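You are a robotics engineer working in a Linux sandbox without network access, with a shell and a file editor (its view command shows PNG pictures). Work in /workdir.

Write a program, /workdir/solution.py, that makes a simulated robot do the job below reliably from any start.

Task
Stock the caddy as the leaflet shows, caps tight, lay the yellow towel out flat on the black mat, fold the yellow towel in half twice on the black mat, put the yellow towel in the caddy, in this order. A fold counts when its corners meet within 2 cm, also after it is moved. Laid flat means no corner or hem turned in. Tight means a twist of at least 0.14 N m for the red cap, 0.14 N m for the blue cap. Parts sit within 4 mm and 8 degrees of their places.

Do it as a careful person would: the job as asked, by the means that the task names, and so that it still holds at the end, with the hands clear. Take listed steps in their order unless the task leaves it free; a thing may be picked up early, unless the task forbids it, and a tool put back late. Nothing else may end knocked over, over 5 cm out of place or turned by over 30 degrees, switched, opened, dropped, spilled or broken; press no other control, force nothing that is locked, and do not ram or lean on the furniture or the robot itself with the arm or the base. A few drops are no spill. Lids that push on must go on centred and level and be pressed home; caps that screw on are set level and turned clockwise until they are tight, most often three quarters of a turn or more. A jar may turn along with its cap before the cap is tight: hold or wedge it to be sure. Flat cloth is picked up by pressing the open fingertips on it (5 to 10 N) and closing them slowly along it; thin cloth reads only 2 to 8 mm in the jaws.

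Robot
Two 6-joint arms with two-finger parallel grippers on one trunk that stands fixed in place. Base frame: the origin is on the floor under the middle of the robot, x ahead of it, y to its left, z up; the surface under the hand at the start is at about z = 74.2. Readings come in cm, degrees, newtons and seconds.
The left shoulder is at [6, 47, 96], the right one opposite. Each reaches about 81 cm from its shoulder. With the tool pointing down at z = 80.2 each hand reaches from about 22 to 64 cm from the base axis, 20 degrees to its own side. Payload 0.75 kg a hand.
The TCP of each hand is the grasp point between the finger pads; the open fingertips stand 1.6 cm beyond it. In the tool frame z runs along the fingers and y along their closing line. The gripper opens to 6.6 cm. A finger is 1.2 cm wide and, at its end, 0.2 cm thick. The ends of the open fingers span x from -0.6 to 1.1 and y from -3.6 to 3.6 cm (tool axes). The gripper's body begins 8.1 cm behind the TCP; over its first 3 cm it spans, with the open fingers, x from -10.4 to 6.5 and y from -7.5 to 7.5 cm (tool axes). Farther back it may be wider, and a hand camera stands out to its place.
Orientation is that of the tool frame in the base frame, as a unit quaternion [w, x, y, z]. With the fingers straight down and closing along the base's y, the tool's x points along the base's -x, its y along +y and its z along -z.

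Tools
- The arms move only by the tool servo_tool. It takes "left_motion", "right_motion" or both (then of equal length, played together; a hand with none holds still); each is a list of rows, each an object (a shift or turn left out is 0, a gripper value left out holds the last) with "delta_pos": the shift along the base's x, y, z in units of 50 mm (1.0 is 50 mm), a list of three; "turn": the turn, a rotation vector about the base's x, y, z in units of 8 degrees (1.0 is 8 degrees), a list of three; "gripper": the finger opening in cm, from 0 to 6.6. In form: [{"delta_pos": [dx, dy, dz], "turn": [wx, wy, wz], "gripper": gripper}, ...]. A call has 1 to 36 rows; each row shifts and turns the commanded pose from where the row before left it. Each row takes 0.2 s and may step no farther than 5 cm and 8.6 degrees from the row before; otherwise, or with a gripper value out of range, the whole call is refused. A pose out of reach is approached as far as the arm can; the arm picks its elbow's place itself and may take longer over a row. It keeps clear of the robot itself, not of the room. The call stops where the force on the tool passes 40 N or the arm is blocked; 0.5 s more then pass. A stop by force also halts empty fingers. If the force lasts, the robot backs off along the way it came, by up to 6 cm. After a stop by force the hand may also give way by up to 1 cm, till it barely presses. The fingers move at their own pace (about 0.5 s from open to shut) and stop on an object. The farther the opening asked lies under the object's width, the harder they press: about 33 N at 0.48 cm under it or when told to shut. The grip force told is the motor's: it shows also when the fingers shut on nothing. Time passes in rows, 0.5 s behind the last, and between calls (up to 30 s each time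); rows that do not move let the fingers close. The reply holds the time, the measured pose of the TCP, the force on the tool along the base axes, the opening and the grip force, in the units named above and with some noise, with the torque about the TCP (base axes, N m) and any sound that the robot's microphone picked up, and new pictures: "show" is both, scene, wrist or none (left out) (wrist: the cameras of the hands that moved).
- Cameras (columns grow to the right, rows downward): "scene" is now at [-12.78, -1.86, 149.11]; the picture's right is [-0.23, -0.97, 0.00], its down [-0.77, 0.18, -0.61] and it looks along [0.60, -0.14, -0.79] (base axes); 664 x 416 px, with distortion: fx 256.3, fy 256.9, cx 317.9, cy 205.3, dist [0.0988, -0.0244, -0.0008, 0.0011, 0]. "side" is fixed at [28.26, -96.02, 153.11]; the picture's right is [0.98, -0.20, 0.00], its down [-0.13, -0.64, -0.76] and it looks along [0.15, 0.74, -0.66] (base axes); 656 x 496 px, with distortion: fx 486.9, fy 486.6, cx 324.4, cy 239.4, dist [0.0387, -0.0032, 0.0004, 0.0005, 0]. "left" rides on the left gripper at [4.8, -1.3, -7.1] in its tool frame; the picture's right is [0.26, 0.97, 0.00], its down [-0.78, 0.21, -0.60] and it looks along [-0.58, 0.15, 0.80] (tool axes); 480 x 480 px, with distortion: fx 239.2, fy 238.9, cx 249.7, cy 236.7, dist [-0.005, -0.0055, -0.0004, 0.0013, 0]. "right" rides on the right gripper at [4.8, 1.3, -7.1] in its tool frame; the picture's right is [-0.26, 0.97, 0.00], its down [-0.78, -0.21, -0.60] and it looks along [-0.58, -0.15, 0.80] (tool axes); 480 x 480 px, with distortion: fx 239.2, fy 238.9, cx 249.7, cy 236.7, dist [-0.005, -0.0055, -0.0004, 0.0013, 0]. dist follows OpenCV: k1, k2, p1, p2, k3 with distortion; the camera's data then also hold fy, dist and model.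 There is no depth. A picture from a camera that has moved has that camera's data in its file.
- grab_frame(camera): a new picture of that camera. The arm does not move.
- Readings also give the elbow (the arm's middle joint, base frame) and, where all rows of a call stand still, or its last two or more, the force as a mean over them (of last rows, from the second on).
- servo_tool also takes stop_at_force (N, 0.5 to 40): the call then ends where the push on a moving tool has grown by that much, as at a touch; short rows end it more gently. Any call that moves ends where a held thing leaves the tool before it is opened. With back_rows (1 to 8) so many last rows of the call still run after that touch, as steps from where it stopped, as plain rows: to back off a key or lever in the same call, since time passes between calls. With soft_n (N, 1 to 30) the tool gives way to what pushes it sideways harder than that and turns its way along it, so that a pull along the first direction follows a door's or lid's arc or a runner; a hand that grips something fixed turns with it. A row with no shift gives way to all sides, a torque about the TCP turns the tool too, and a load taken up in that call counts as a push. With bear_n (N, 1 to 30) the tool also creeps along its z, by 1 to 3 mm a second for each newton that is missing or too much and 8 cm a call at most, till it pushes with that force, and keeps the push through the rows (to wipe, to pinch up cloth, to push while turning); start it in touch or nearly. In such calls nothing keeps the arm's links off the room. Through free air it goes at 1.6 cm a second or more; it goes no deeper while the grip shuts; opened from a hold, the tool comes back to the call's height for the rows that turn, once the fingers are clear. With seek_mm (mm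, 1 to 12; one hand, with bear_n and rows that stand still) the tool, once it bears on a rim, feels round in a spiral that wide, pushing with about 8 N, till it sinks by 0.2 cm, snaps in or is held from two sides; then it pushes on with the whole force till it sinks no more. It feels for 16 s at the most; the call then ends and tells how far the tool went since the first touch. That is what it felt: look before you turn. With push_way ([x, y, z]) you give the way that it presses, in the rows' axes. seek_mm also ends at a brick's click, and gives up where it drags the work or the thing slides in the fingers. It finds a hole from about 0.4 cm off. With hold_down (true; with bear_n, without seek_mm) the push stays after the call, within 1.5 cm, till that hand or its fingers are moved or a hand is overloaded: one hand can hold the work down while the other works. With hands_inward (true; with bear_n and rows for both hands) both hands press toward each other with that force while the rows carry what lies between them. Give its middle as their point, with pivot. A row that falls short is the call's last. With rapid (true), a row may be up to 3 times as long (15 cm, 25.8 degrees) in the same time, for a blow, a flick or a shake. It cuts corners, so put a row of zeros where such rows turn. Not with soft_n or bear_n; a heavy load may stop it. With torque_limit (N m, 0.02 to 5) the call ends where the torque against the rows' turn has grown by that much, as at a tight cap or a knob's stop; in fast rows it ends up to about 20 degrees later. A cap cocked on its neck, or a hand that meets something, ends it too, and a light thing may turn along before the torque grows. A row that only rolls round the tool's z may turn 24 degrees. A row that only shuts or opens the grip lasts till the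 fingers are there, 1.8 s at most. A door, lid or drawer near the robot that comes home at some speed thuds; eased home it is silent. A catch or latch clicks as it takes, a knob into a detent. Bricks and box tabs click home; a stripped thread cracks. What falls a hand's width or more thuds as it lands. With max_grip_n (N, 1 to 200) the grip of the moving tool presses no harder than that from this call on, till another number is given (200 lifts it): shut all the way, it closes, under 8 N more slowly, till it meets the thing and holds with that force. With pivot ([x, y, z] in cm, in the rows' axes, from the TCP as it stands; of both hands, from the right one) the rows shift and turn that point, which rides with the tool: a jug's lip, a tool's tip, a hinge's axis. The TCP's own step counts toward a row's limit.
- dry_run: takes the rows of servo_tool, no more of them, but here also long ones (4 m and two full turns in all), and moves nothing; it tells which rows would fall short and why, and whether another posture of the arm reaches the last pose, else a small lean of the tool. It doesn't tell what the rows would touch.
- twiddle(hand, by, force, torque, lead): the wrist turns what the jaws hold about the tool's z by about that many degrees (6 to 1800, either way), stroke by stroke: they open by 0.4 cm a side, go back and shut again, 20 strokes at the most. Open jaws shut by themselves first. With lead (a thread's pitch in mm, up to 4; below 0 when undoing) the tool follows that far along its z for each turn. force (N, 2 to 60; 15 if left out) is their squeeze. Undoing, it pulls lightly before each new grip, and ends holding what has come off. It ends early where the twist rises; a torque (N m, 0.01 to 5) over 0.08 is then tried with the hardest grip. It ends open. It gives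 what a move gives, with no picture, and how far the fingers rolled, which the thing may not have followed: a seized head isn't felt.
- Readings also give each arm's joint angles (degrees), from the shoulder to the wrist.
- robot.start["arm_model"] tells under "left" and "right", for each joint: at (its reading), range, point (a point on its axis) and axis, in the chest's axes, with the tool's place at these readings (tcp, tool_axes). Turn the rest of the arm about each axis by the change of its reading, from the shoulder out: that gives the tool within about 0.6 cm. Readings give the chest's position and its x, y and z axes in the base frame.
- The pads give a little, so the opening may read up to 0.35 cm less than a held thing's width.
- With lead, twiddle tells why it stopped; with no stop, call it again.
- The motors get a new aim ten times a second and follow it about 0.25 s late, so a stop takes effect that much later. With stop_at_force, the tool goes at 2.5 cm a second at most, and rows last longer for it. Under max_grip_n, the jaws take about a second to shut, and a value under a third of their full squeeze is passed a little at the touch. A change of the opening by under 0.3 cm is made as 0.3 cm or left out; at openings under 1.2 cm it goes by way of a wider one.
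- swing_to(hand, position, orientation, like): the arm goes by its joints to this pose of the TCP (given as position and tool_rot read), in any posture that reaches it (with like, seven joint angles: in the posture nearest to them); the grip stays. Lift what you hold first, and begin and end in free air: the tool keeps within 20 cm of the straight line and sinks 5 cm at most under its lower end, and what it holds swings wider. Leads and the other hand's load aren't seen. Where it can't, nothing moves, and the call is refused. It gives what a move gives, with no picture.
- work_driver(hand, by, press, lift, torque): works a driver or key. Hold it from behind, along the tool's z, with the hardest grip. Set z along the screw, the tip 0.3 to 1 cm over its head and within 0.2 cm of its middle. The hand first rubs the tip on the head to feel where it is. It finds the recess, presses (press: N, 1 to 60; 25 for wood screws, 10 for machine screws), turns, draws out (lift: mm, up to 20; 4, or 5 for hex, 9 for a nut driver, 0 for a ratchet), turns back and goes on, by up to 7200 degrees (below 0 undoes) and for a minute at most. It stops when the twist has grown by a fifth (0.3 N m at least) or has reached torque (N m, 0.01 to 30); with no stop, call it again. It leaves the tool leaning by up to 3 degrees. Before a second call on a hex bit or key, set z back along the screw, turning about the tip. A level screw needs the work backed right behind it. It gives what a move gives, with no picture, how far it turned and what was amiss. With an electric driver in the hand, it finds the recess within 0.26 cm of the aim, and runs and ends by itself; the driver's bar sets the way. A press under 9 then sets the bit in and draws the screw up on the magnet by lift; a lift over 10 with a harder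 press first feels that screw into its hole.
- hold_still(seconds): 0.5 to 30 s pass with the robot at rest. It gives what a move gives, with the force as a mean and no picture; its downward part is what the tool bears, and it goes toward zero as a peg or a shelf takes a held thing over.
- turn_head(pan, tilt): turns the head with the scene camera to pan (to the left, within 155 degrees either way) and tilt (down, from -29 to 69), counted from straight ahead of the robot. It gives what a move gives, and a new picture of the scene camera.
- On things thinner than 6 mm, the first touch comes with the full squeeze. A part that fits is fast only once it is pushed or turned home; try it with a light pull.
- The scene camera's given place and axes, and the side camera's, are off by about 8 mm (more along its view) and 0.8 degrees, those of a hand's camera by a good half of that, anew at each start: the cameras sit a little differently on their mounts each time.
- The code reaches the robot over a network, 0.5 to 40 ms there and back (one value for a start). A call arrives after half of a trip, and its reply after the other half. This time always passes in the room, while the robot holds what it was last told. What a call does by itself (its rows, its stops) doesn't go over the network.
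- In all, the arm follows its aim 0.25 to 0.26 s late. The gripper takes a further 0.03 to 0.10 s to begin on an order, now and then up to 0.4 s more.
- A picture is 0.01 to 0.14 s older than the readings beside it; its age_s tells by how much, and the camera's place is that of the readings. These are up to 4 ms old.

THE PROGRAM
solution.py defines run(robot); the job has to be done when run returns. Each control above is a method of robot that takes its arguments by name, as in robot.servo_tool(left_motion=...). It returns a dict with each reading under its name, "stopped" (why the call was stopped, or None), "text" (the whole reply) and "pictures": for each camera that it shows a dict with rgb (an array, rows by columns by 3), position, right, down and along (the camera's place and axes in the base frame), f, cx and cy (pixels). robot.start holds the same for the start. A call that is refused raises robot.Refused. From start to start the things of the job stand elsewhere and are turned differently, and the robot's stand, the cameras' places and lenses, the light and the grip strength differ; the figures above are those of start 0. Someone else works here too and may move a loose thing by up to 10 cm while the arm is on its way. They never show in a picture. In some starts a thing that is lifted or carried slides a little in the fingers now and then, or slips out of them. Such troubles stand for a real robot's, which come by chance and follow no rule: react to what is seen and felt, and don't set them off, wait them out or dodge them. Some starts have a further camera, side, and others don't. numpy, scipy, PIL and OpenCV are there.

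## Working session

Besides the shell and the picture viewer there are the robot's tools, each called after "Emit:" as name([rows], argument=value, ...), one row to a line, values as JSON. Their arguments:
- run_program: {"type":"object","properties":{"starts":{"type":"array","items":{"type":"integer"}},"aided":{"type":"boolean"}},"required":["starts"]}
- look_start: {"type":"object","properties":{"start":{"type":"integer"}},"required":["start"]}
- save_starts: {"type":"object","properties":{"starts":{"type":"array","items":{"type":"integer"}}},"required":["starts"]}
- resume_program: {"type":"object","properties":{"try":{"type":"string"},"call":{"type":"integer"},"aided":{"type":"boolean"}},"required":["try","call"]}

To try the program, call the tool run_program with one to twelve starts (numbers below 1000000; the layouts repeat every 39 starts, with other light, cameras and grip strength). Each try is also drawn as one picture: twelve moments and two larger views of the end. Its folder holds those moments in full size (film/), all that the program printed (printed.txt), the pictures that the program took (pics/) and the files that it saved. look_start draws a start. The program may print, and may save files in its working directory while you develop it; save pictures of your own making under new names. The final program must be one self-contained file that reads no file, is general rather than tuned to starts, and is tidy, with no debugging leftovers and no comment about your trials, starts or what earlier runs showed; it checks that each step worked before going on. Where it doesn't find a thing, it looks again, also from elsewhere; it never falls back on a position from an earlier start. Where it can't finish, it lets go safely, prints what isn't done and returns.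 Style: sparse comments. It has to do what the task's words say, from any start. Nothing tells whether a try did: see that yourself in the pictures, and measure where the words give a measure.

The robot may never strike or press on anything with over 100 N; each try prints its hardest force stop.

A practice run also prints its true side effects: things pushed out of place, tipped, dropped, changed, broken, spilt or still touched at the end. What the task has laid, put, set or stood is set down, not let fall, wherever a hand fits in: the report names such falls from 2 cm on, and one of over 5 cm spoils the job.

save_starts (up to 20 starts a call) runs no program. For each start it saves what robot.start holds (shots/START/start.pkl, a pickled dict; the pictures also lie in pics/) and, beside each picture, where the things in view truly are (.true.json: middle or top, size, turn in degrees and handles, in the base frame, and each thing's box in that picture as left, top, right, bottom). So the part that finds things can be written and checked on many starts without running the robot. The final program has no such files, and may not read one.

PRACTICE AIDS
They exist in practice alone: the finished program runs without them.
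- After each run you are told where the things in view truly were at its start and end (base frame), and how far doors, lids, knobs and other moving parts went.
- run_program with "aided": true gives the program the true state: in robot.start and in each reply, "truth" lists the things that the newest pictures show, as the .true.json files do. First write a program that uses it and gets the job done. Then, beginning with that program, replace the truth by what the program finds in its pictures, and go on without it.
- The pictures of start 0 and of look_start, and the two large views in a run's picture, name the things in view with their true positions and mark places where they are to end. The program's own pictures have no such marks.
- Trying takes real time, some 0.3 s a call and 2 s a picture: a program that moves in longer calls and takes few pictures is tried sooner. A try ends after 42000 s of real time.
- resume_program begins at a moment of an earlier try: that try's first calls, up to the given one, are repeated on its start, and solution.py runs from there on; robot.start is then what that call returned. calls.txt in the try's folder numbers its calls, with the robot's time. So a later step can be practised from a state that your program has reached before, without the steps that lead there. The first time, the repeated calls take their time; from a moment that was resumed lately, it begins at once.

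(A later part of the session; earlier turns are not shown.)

View /workdir/v/a.png

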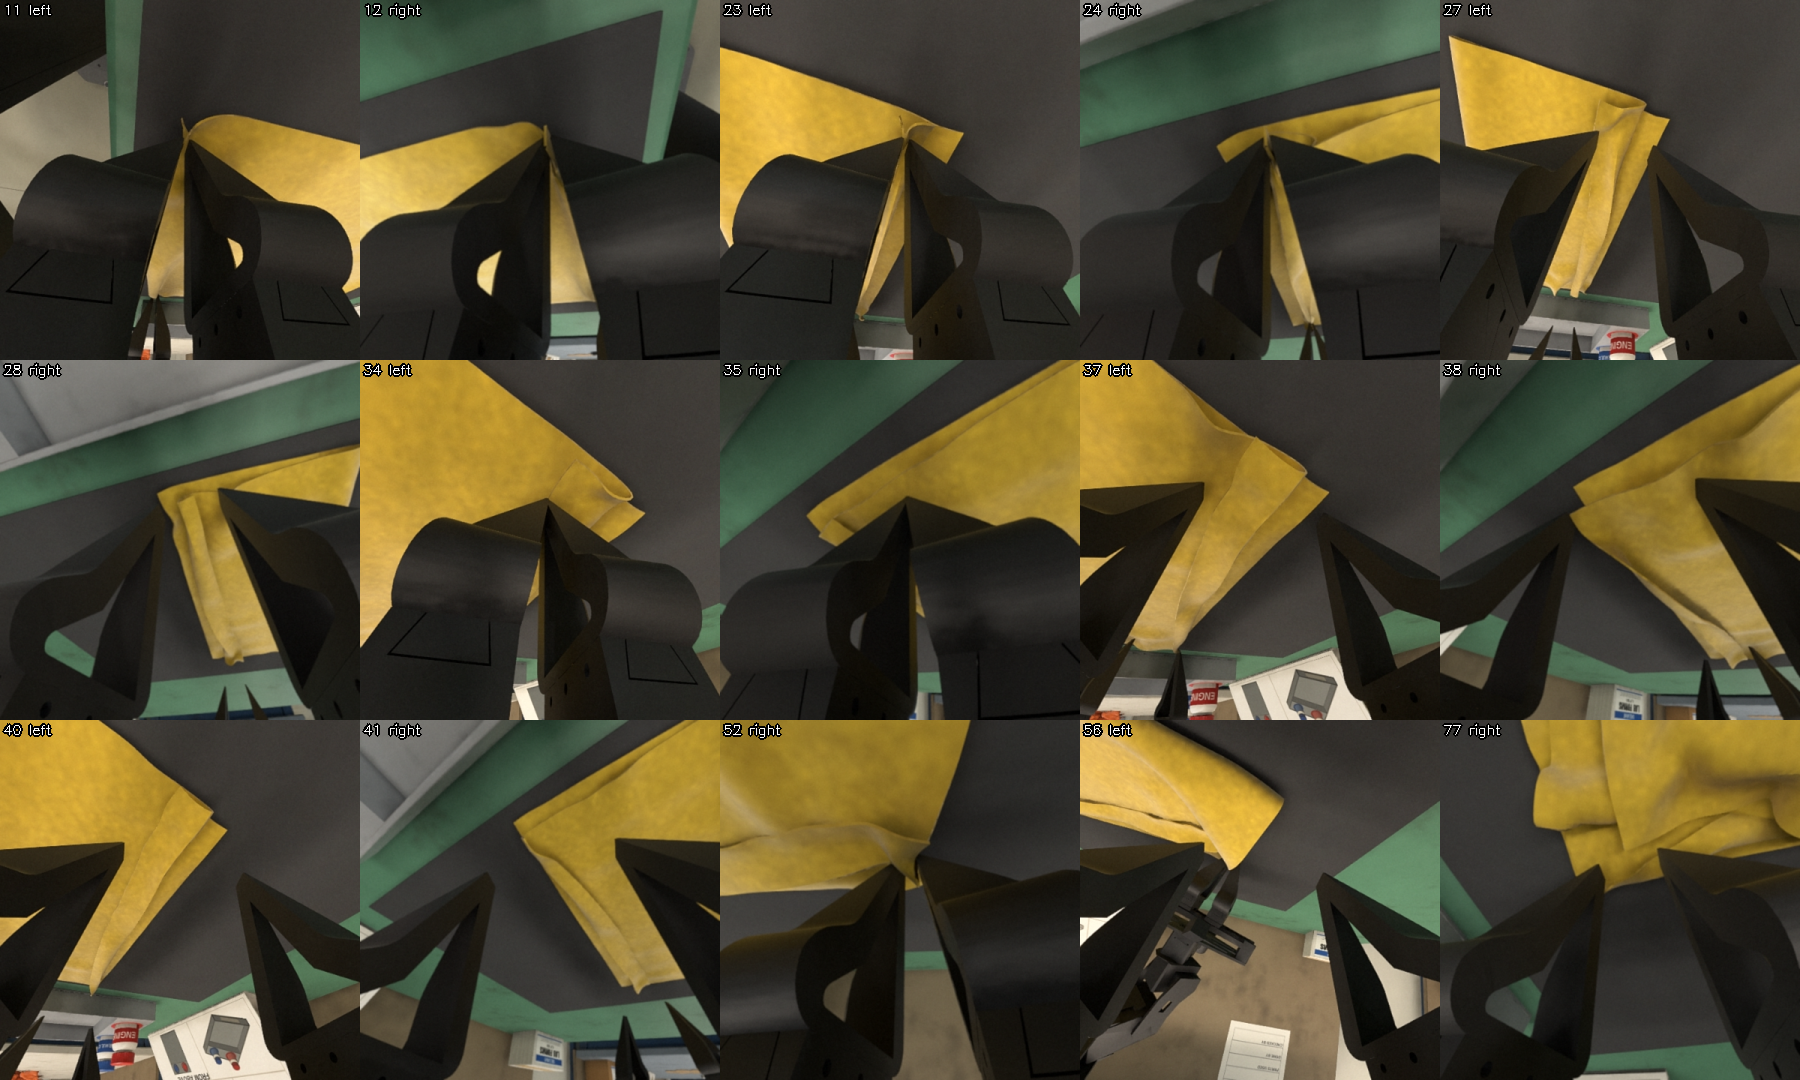

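```bash
cd /workdir; ls; ls dev src; wc -l src/*.py
```

```text
dev
pics
runs
shots
solution.py
src
start0
v
dev:
base0.py
build.sh
cal.py
cal2.py
cam.py
cl0.py
cloth_v1.py
cloth_v2.py
cloth_v3.py
cloth_v4.py
e1.py
e2.py
e3.py
e4.py
e5.py
e6.py
e7.py
e8.py
e9.py
ed.py
exp2.py
exp3.py
fing.py
foot.py
geo.py
lg.py
lib.py
m_cap.py
mk.py
mock.py
mont.py
res.sh
sv.py
t1.py
t10.py
t11.py
t12.py
t2.py
t20.py
t3.py
t4.py
t5.py
t6.py
t7.py
t8.py
t9.py
table.py
tm.py
wv.py

src:
10_base.py
20_vision.py
30_rig.py
40_parts.py
50_cloth.py
90_main.py
  127 src/10_base.py
  281 src/20_vision.py
  240 src/30_rig.py
  251 src/40_parts.py
  430 src/50_cloth.py
    8 src/90_main.py
 1337 total
```

```bash
cd /workdir; cat src/50_cloth.py
```

```text
# ---------------------------------------------------------------- the towel

TOWEL = 32.0
CLOTH = MAT_TOP + 0.2
NIPPED, RELEASE = 0.06, 3.0
TABLETOP = Chart((16, -72), (76, 58), 0.25)


class Shape:
    """The towel's outline, seen from above."""

    def __init__(self, chart, contour):
        self.cell = chart.cell
        self.rim = np.column_stack([chart.low + contour[:, 0, ::-1] * chart.cell, np.full(len(contour), CLOTH)])
        self.inside = chart.xy[cv2.drawContours(np.zeros(chart.xy.shape[:2], np.uint8), [contour], 0, 1, -1) > 0]
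        self.area = len(self.inside) * chart.cell ** 2

    def around(self, point, radius=3.5):
        """The bearing into the cloth from a point of its rim, and the angle that it fills there."""
        near = self.inside[np.linalg.norm(self.inside - point[:2], axis=1) < radius]
        return bearing(near.mean(0) - point[:2]), 360 * len(near) * self.cell ** 2 / (math.pi * radius ** 2)

    def nearest(self, point):
        return self.rim[np.linalg.norm(self.rim - point, axis=1).argmin()]

    def entry(self, point, way):
        """Where the line through `point` along the bearing `way` enters the cloth."""
        offsets = self.rim - point
        aside = abs(offsets @ heading(way + 90))
        depths = offsets[aside < aside.min() + 0.6] @ heading(way)
        return point + np.median(depths[depths < depths.min() + 1.5]) * heading(way)

    def squared(self, point, way):
        """Where the two edges cross that meet near `point`; a corner itself may be curled."""
        for side in (1, -1, 1):
            along, across = way + 45 * side, way - 45 * side
            point = point + (self.entry(point + 3 * heading(across), along) - point) @ heading(along) * heading(along)
        return point

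    def tip(self, way, near=None, within=4.0):
        """The point of the rim that lies farthest back against the bearing `way`."""
        depth = self.rim @ heading(way)
        if near is not None:
            depth = depth + 3 * np.maximum(np.linalg.norm(self.rim - near, axis=1) - within, 0)
        return self.rim[depth.argmin()]

    def corners(self):
        """Near right, far right, far left and near left, and the bearing of the sides that run ahead."""
        ahead = wrap(cv2.minAreaRect(self.rim[:, :2].astype(np.float32))[2], 90)
        return [self.tip(ahead + 45 + 90 * k) for k in range(4)], ahead

    def stray(self, corners):
        """How far the rim strays from the quadrilateral."""
        polygon = np.array(corners, np.float32)[:, :2].copy()
        return max(abs(cv2.pointPolygonTest(polygon, (float(x), float(y)), True)) for x, y, _ in self.rim)


def spot_towel(view, chart=TABLETOP):
    hue = chart.lay(view, view.share["yellow"], CLOTH) > 0.5
    if hue.sum() * chart.cell ** 2 < 3:
        return None
    paint = chart.lay(view, view.field["yellow"], CLOTH)
    mask = (hue & (paint > 0.3 * np.median(paint[hue]))).astype(np.uint8)
    return Shape(chart, max(cv2.findContours(mask, cv2.RETR_EXTERNAL, cv2.CHAIN_APPROX_NONE)[0], key=cv2.contourArea))


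class Hold:
    """A pinch at a point of the rim: at a "tip", a "square" corner or an "edge". `way` leads from there into the cloth.

    The inner finger stands `depth` in along the bearing `into`; the outer one pushes the rim up against it."""

    def __init__(self, point, way, kind="tip", into=None, depth=3.0, aside=0.0, yaw=None, dip=2.0, lean=-24):
        self.point, self.way, self.kind, self.dip, self.lean = point, way, kind, dip, lean
        self.into = way if into is None else into
        self.yaw = self.into + 90 if yaw is None else yaw
        self.grip, self.opening = depth * heading(self.into) + aside, depth + 0.9

    def deepen(self):
        self.grip, self.opening, self.dip = self.grip + 0.7 * heading(self.into), self.opening + 0.9, self.dip + 1.5

    def standing(self, arm):
        middle = at_height(self.point + self.grip - self.opening / 2 * heading(self.into), MAT_TOP)
        return arm.standing(middle, self.yaw, self.lean, self.into, self.dip)

    def pose(self, arm):
        pose = self.standing(arm)[0]
        if pose is None:
            raise Failure(f"the {arm.name} hand can't reach the towel")
        return pose

    def find(self, view, within=3.5):
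        shape = spot_towel(view, Chart(self.point - 9, self.point + 9, 0.1))
        if shape is None:
            raise Failure("the towel is not where it was")
        point = shape.entry(self.point, self.way) if self.kind == "edge" else shape.tip(self.way, self.point, within)
        if self.kind == "square":
            point = min(shape.squared(point, self.way), point, key=lambda one: span(one, point) > 2)
        if span(point, self.point) > within + 2:
            raise Failure("the towel is not where it was")
        note("find", point, point - self.point, wrap(shape.around(point)[0] - self.way), shape.around(point)[1])  #dbg
        self.point = point


def fingertips(arm):
    return arm.pose.at(TIP)


class Folder:
    def __init__(self, rig, mat, bay):
        self.rig, self.mat, self.bay = rig, mat, bay
        self.near = mat.p[0] - MAT_SIZE[0] / 2
        self.held, self.slants = {}, {}

    def holding(self, arm, point, turn):
        return arm.facing(point, 0, turn, TIP, *self.slants.get(arm, ()))

    def survey(self):
        shape = self.rig.search(spot_towel, "towel")
        report("survey", shape)  #dbg
        return shape

    def glance(self):
        shape = spot_towel(self.rig.overview())
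        if shape is None:
            raise Failure("the towel is not in sight")
        report("glance", shape)  #dbg
        return shape

    def sweep(self, ways, width, force, steps):
        """Bears down and takes the jaws to `width`, while the finger on the side that `ways` points to stands still."""
        rig, left = self.rig, steps
        while left > 0:
            rows = {}
            for arm, way in ways.items():
                side = arm.pose.R[:, 1] * vec(1, 1, 0)
                side = side * np.sign(side @ heading(way))
                widths = np.linspace(arm.width, max(width, 1.3), left + 1).tolist() + [0.0] * (width == 0)
                shift, out = side * (arm.width - width) / 2, heading(arm.outward(arm.read.p))
                slack = at_height(arm.read.p - arm.aim.p + 0.15 * unit(shift) + 0.4 * out * np.clip(2 * unit(shift) @ out, -1, 1), 0)
                rows[arm] = [{"delta_pos": (slack / 5).tolist()}, {"delta_pos": [0, 0, 0]}] + [
                    {"delta_pos": (side * (before - after) / 10).tolist(), "gripper": after}
                    for before, after in zip(widths, widths[1:])] + [{"gripper": width}]
                arm.aim = arm.aim.shifted(slack + shift)
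            was = {arm: fingertips(arm) + arm.width / 2 * heading(way) for arm, way in ways.items()}  #dbg
            reply = rig.play(rows, bear_n=force, push_way=DOWN, max_grip_n=200)
            note("sweep", *(arm.width for arm in ways), "anchor slid", *(fingertips(arm) + arm.width / 2 * heading(way) - was[arm] for arm, way in ways.items()), (reply["stopped"] or "")[:60])  #dbg
            left = left - 1 if reply["stopped"] and any(abs(arm.width - width) > 0.9 for arm in ways) else 0

    def touch(self, goals, force):
        self.rig.steer({arm: goal.raised(3) for arm, goal in goals.items()}, step=2.0)
        self.rig.descend(goals, 1.4, 0.5)
        self.rig.press(goals, force, 4)
        note("pressed", *(arm.pose.to(goal)[:3] for arm, goal in goals.items()), *(fingertips(arm) for arm in goals))  #dbg

    def pinch(self, holds):
        rig, missing = self.rig, dict(holds)
        for _ in range(3):
            rig.travel({arm: hold.pose(arm).raised(7) for arm, hold in missing.items()}, 88, grip=WIDE_OPEN)
            for arm, hold in missing.items():
                hold.find(rig.look(arm))
            rig.play({arm: [{"gripper": hold.opening}] for arm, hold in missing.items()})
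            self.touch({arm: hold.pose(arm) for arm, hold in missing.items()}, 6)
            grips = {arm: at_height(fingertips(arm) - hold.point, 0) + hold.opening / 2 * heading(hold.into)
                     for arm, hold in missing.items()}
            self.sweep({arm: hold.into for arm, hold in missing.items()}, 0, 6, 3)
            for arm in missing: snap(rig, arm, "shut")  #dbg
            rig.move({arm: [arm.pose.raised(1.5), arm.pose.raised(3)] for arm in missing}, step=1.5)
            for arm, hold in list(missing.items()):
                note("grip", grips[arm], arm.width, LOG[-1]["reply"][arm.name + "_finger_force"])  #dbg
                if arm.width > NIPPED:
                    missing.pop(arm).grip = grips[arm]
                    self.held[arm] = fingertips(arm), wrap(bearing(arm.pose.R[:, 1]) - 90 - arm.outward(hold.point))
                else:
                    hold.deepen()
            if not missing:
                return
        raise Failure("the towel doesn't come into the fingers")

    def iron(self, strokes):
        """For each (corner, bearing, distance): one finger holds the cloth that far behind the corner, the other wipes it out."""
        goals = {arm: arm.standing(at_height(corner - distance * heading(way), MAT_TOP), way - 90 * arm.side, into=way, dip=OPT["irondip"])[0]
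                 for arm, (corner, way, distance) in strokes.items()}
        self.rig.travel({arm: goal.raised(5) for arm, goal in goals.items()}, 82, grip=0)
        self.touch(goals, 2)
        for arm in goals: snap(self.rig, arm, "anchored")  #dbg
        self.sweep({arm: way + 180 for arm, (_, way, _) in strokes.items()}, WIDE_OPEN, 2, 7)
        for arm in goals: snap(self.rig, arm, "swept")  #dbg
        self.rig.move({arm: [arm.pose.raised(7)] for arm in goals}, step=2.0)
        for arm in goals: snap(self.rig, arm, "ironed")  #dbg

    def lead(self, ways, step=3.0):
        """Leads the fingertips that hold the towel along straight legs, given as (point, yaw)."""
        paths = {arm: [] for arm in ways}
        for stops in zip(*ways.values()):
            excess = sum(heading(arm.outward(point)) * max(norm(point - arm.shoulder) - FULL_REACH, 0)
                         for arm, (point, _) in zip(ways, stops))
            stops = [(point - excess, yaw) for point, yaw in stops]
            turns = {arm: self.held[arm][1] if yaw is None else np.clip(wrap(yaw - arm.outward(point)), -150, 150)
                     for arm, (point, yaw) in zip(ways, stops)}
            count = max(1, *(math.ceil(max(norm(point - self.held[arm][0]) / step, abs(turns[arm] - self.held[arm][1]) / 40))
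                             for arm, (point, _) in zip(ways, stops)))
            for arm, (point, _) in zip(ways, stops):
                (start, was), turn = self.held[arm], turns[arm]
                paths[arm] += [self.holding(arm, start + (point - start) * k, was + (turn - was) * k)
                               for k in np.arange(1, count + 1) / count]
                self.held[arm] = point, turn
        self.rig.move(paths, step=4.9)
        note("led", *(fingertips(arm) for arm in ways), *(arm.width for arm in self.held))  #dbg
        if not all(NIPPED < arm.width < 1.4 for arm in self.held):
            raise Failure("the towel is not in the fingers")

    def release(self, *arms, at=None, rise=0.4, lift=7.0):
        rig = self.rig
        goals = {arm: self.holding(arm, at_height((at or {}).get(arm, self.held[arm][0]), MAT_TOP + rise), self.held[arm][1])
                 for arm in arms}
        rig.descend(goals, 0.8, 0.0)
        if at:
            rig.settle(goals, 0.3, 2)
        for arm in arms: snap(rig, arm, "down")  #dbg
        rig.jaws(arms, RELEASE)
        note("open", *(fingertips(arm) - goal.at(TIP) for arm, goal in goals.items()))  #dbg
        for arm in arms:
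            del self.held[arm]
        self.guide({arm: goal.at(TIP) + lift * UP for arm, goal in goals.items()})
        for arm in arms: snap(rig, arm, "freed")  #dbg

    def guide(self, points):
        """Takes empty fingertips to these points and keeps the way that they face."""
        self.rig.steer({arm: self.holding(arm, point, wrap(bearing(arm.pose.R[:, 1]) - 90 - arm.outward(point)))
                        for arm, point in points.items()}, step=2.0)

    def drop(self):
        """After a failure: whatever is still held is lowered onto the table and let go."""
        for arm in self.held:
            self.held[arm] = fingertips(arm), self.held[arm][1]
        for arm in [arm for arm in self.held if arm.width < NIPPED]:
            del self.held[arm]
        if self.held:
            spots = {arm: vec(np.clip(point[0], self.near + 12, self.near + 24), arm.side * np.clip(arm.side * point[1], 4, 24), CLOTH + 3)
                     for arm, (point, _) in self.held.items()}
            self.rig.travel({arm: arm.facing(spot, 4, self.held[arm][1], TIP) for arm, spot in spots.items()}, 84)
            self.held = {arm: (spot, self.held[arm][1]) for arm, spot in spots.items()}
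            self.release(*self.held)
        self.rig.jaws(self.rig.arms, 3.0)

    def trail(self, arm):
        """Hangs the towel from one hand and draws it out across the table, so that a corner trails."""
        point, x = self.held[arm][0], self.near + 14
        start = vec(x, -14 * arm.side, CLOTH + 47)
        self.lead({arm: [(0.75 * at_height(point, CLOTH + 26) + 0.25 * at_height(start, CLOTH + 26), None),
                         (start, -70 * arm.side), (start, None)]}, 4.5)
        snap(self.rig, None, "hang")  #dbg
        self.lead({arm: [(vec(x, 8 * arm.side, CLOTH + 32), None), (vec(x, 31 * arm.side, CLOTH + 11), -70 * arm.side)]})
        shape = self.glance()
        tail = shape.tip(90 * arm.side)
        return shape, Hold(tail, shape.around(tail)[0])

    def beside(self, arm, shape, tail):
        """A hold on one of the edges that meet at the tail."""
        count, options = len(shape.rim), []
        for step in (1, -1):
            rim = shape.rim[(np.linalg.norm(shape.rim - tail.point, axis=1).argmin() + step * np.arange(count)) % count]
            rim = rim[:(np.linalg.norm(rim - tail.point, axis=1) > 9.5).argmax() + 1]
            bend = abs(np.cross(unit(rim[-1] - rim[0]), rim - rim[0])[:, 2]).max()
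            hold = Hold(rim[-1], shape.around(rim[-1])[0], "edge")
            options.append((hold.standing(arm)[1] + 25 * bend, step, hold))
            note("beside", rim[-1], bend, options[-1][0])  #dbg
        return min(options)[2]

    def lay(self, start, way, apart, depth, end=2.0):
        """Both hands hang the towel over `start` and lay it down, going along the bearing `way`."""
        ahead, across = heading(way), heading(wrap(way, 180) + 90)
        legs = [(0, depth + 6), (0, depth + 6), (0, depth + 2), (0.3, depth - 4), (0.85, 3 + end), (1, end)]
        ways = {}
        for arm in self.rig.arms:
            base, yaw = at_height(start, CLOTH) + across * arm.side * apart / 2, bearing(-across * arm.side) + OPT["yaw"] * arm.side
            first = 0.7 * at_height(self.held[arm][0], CLOTH + 18) + 0.3 * (base + 18 * UP)
            ways[arm] = [(first, None)] + [(base + ahead * share * (depth + 4) + height * UP, yaw) for share, height in legs]
        self.lead({arm: way[:3] for arm, way in ways.items()}, 4.0)
        snap(self.rig, None, "hang")  #dbg
        self.lead({arm: way[3:] for arm, way in ways.items()})
        return {arm: way[-1][0] for arm, way in ways.items()}

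    def apart(self):
        return norm(self.held[self.rig.left][0] - self.held[self.rig.right][0])

    def lay_away(self, apart):
        self.lay(vec(self.near + 3, -3, 0), 0, apart, TOWEL - 3)
        self.release(*self.rig.arms)

    def spread(self, shape):
        """Gets two neighbouring corners into the hands, and lays the towel open by them."""
        rig, options = self.rig, []
        for point in shape.rim[::4]:
            way, angle = shape.around(point)
            if angle < 150:
                arm = min(rig.arms, key=lambda one: span(point, one.shoulder))
                cost = angle + 6 * max(span(point, arm.shoulder) - 58, 0) + 60 * sum(span(point, p) < 3 for p in self.tried)
                options.append((cost - 4 * span(point, shape.inside.mean(0)), len(options), arm, Hold(point, way)))
        arm, hold = min(options)[2:]
        self.tried.append(hold.point)
        self.pinch({arm: hold})
        for swaps_left in (2, 1, 0):
            other = rig.arms[arm is rig.left]
            shape, tail = self.trail(arm)
            note("kite", norm(fingertips(arm) - tail.point), tail.point, tail.way, shape.around(tail.point)[1])  #dbg
            if norm(fingertips(arm) - tail.point) > 1.15 * TOWEL or not swaps_left:
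                break
            self.lead({arm: [(vec(self.near + 14, 26 * arm.side, CLOTH + 2), None)]})
            self.release(arm)
            rig.park(arm)
            self.pinch({other: tail})
            arm = other
        self.pinch({other: self.beside(other, shape, tail)})
        way = -15 * other.side
        self.lay(vec(self.near + 3, 9 * other.side, 0), way, self.apart(), 0.82 * TOWEL, 3.0)
        self.release(other)
        rig.park(other)
        shape = self.glance()
        corner = shape.tip(way)
        hold = Hold(corner, shape.around(corner)[0])
        note("second", corner, hold.way, shape.around(corner)[1], norm(corner - fingertips(arm)))  #dbg
        self.pinch({other: hold})
        self.lay_away(np.clip(self.apart(), 24, TOWEL - 3))

    def near_holds(self, corners, ahead):
        if OPT["hem"]:  #dbg
            return {arm: Hold(corner, ahead - 45 * arm.side, inset=1.7 * heading(ahead) + 1.3 * heading(ahead - 90 * arm.side), yaw=ahead - 90 * arm.side, opening=3.0) for arm, corner in zip(self.rig.arms, (corners[3], corners[0]))}  #dbg
        return {arm: Hold(corner, ahead - 45 * arm.side, inset=1.9 * heading(ahead - 45 * arm.side), opening=3.2)
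                for arm, corner in zip(self.rig.arms, (corners[3], corners[0]))}

    def flatten(self):
        """Gives the corners and the bearing of the towel, once it lies flat on the mat."""
        self.tried = []
        for _ in range(OPT["rounds"]):
            try:
                shape = self.survey()
                corners, ahead = shape.corners()
                sides = [span(corners[k - 1], corners[k]) for k in range(4)]
                diagonals = [span(corners[k], corners[k + 2]) / math.sqrt(2) for k in (0, 1)]
                angles = [shape.around(corner)[1] for corner in corners]
                on_mat = all((abs(self.mat.local(corner)[:2]) < vec(*MAT_SIZE) / 2).all() for corner in corners)
                note("state", shape.area, ahead, vec(*sides), vec(*diagonals), vec(*angles), shape.stray(corners), on_mat)  #dbg
                flat = min(sides + diagonals) > max(TOWEL - 4, max(sides + diagonals) - 2.5) and shape.stray(corners) < 1.3 and max(angles) < 120
                if flat and on_mat and abs(ahead) < 12 and corners[3][1] < 6:
                    return corners, ahead
                holds = self.near_holds(corners, ahead)
                if sides[0] < TOWEL - 8 or shape.area < 0.65 * TOWEL ** 2 or any(hold.standing(arm)[1] > 60 for arm, hold in holds.items()):
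                    self.spread(shape)
                    continue
                self.pinch(holds)
                if sides[0] < TOWEL - 4 or max(angles[0], angles[3]) > 122:
                    self.lay_away(self.apart())
                else:
                    y = np.clip(-13, self.mat.p[1] - 3.5, self.mat.p[1] + 4)
                    ends = self.lay(vec(self.near + TOWEL + 4.7, y, 0), 180, self.apart() - 0.3, TOWEL - 3)
                    self.release(*self.rig.arms, at=ends)
            except Failure as failure:
                note("FAIL", failure)  #dbg
                self.drop()
        raise Failure("the towel doesn't come to lie flat")

    def flip(self, holds, marks, way, spine, watchers):
        """Draws the towel back till its middle is at `spine`, and takes the held edge over onto `marks`.

        Gives the strokes that iron the released corners."""
        ahead = heading(way)
        starts = {arm: at_height(hold.point + hold.grip, CLOTH) for arm, hold in holds.items()}
        draw = (np.mean([one.point for one in [*holds.values(), *marks.values()]], 0) - spine) @ ahead
        legs = [(-5, 17), (-3.5, 12), (TOWEL / 2 - 9.5, 6)]
        self.lead({arm: [(start + ((spine - start) @ ahead + along) * ahead + height * UP, holds[arm].yaw) for along, height in legs]
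                   for arm, start in starts.items()}, 2.0)
        snap(self.rig, None, "over")  #dbg
        shift, ends, strokes = -draw * ahead, {}, {}
        for arm, mark in marks.items():
            before, mark.point = mark.point, mark.point + shift
            if arm in watchers:
                mark.find(self.rig.look(arm), 3.0)
                shift = mark.point - before
            side = np.sign(wrap(mark.way - way))
            inward, grip = heading(way + 90 * side), holds[arm].grip
            tab = grip @ ahead + 1.3
            ends[arm] = mark.point + (grip @ inward - 0.3) * inward - tab * ahead
            strokes[arm] = mark.point + 0.6 * inward, way - 18 * side, tab + 2.6
            note("end", mark.point, grip, ends[arm])  #dbg
        self.lead({arm: [(at_height(end, CLOTH + 2), holds[arm].yaw)] for arm, end in ends.items()}, 1.5)
        self.release(*holds, at=ends, rise=0.8, lift=5.0)
        return strokes

    def fold_once(self, corners, ahead):
        left, right = self.rig.arms
        holds = {arm: Hold(corner, ahead - 45 * arm.side, "tip", ahead, 1.8, 1.1 * heading(ahead - 90 * arm.side), ahead - 90 * arm.side)
                 for arm, corner in ((left, corners[3]), (right, corners[0]))}
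        marks = {left: Hold(corners[2], ahead - 135, "square"), right: Hold(corners[1], ahead + 135, "square")}
        self.pinch(holds)
        self.iron(self.flip(holds, marks, ahead, vec(self.near + 3, np.mean(corners, 0)[1], CLOTH), holds))

    def fold_again(self, corners, ahead):
        """The hands work close together here, so they lean away from each other."""
        left, right = self.rig.arms
        way = ahead - 90
        holds = {right: Hold(corners[2], ahead - 135, "square", way, 3.2, -2.2 * heading(ahead), ahead, 7),
                 left: Hold(corners[3], ahead - 45, "tip", way, 2.6, 1.0 * heading(ahead), ahead, 4, 36)}
        marks = {right: Hold(corners[1], ahead + 135, "square"), left: Hold(corners[0], ahead + 45)}
        self.slants = {left: (vec(35, 0, 0), None), right: (vec(-12, 0, 0), 90)}
        self.pinch({right: holds[right]})
        self.lead({right: [self.held[right][:1] + (ahead,)]})
        self.pinch({left: holds[left]})
        spine = vec(np.mean(corners, 0)[0], min(self.mat.p[1] + MAT_SIZE[1] / 2 - 2.5, 0), CLOTH)
        strokes = self.flip(holds, marks, way, spine, [right])
        self.slants = {}
        self.rig.park(left)
        for arm in (left, right):
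            self.iron({right: strokes[arm]})

    def stow(self, corners, ahead):
        """Takes the towel by its last fold, turns it round and draws it over the caddy's rim."""
        arm = self.rig.right
        self.pinch({arm: Hold(0.6 * corners[2] + 0.4 * corners[3], ahead - 90, "edge", depth=3.6, yaw=ahead + 180, dip=6)})
        across, floor = vec(0, 1, 0), at_height(self.bay, CADDY_FLOOR) - vec(1.6, 0, 0)
        start = at_height(self.held[arm][0], CLOTH) + 4 * across
        self.lead({arm: [(start + 9 * UP, None), (start + 20 * UP, None), (start + 20 * UP, 0), (start + 17 * UP, 0)]})
        snap(self.rig, None, "hang")  #dbg
        self.lead({arm: [(floor + 13 * across + 8 * UP, 0), (floor + 7 * across + 8 * UP, 0)]}, 2.0)
        snap(self.rig, None, "rim")  #dbg
        self.lead({arm: [(floor - 3 * across + 6 * UP, 0), (floor - 6.5 * across + 2.5 * UP, 0)]}, 1.5)
        snap(self.rig, None, "laid")  #dbg
        self.release(arm, rise=1.0)
        self.survey()
```

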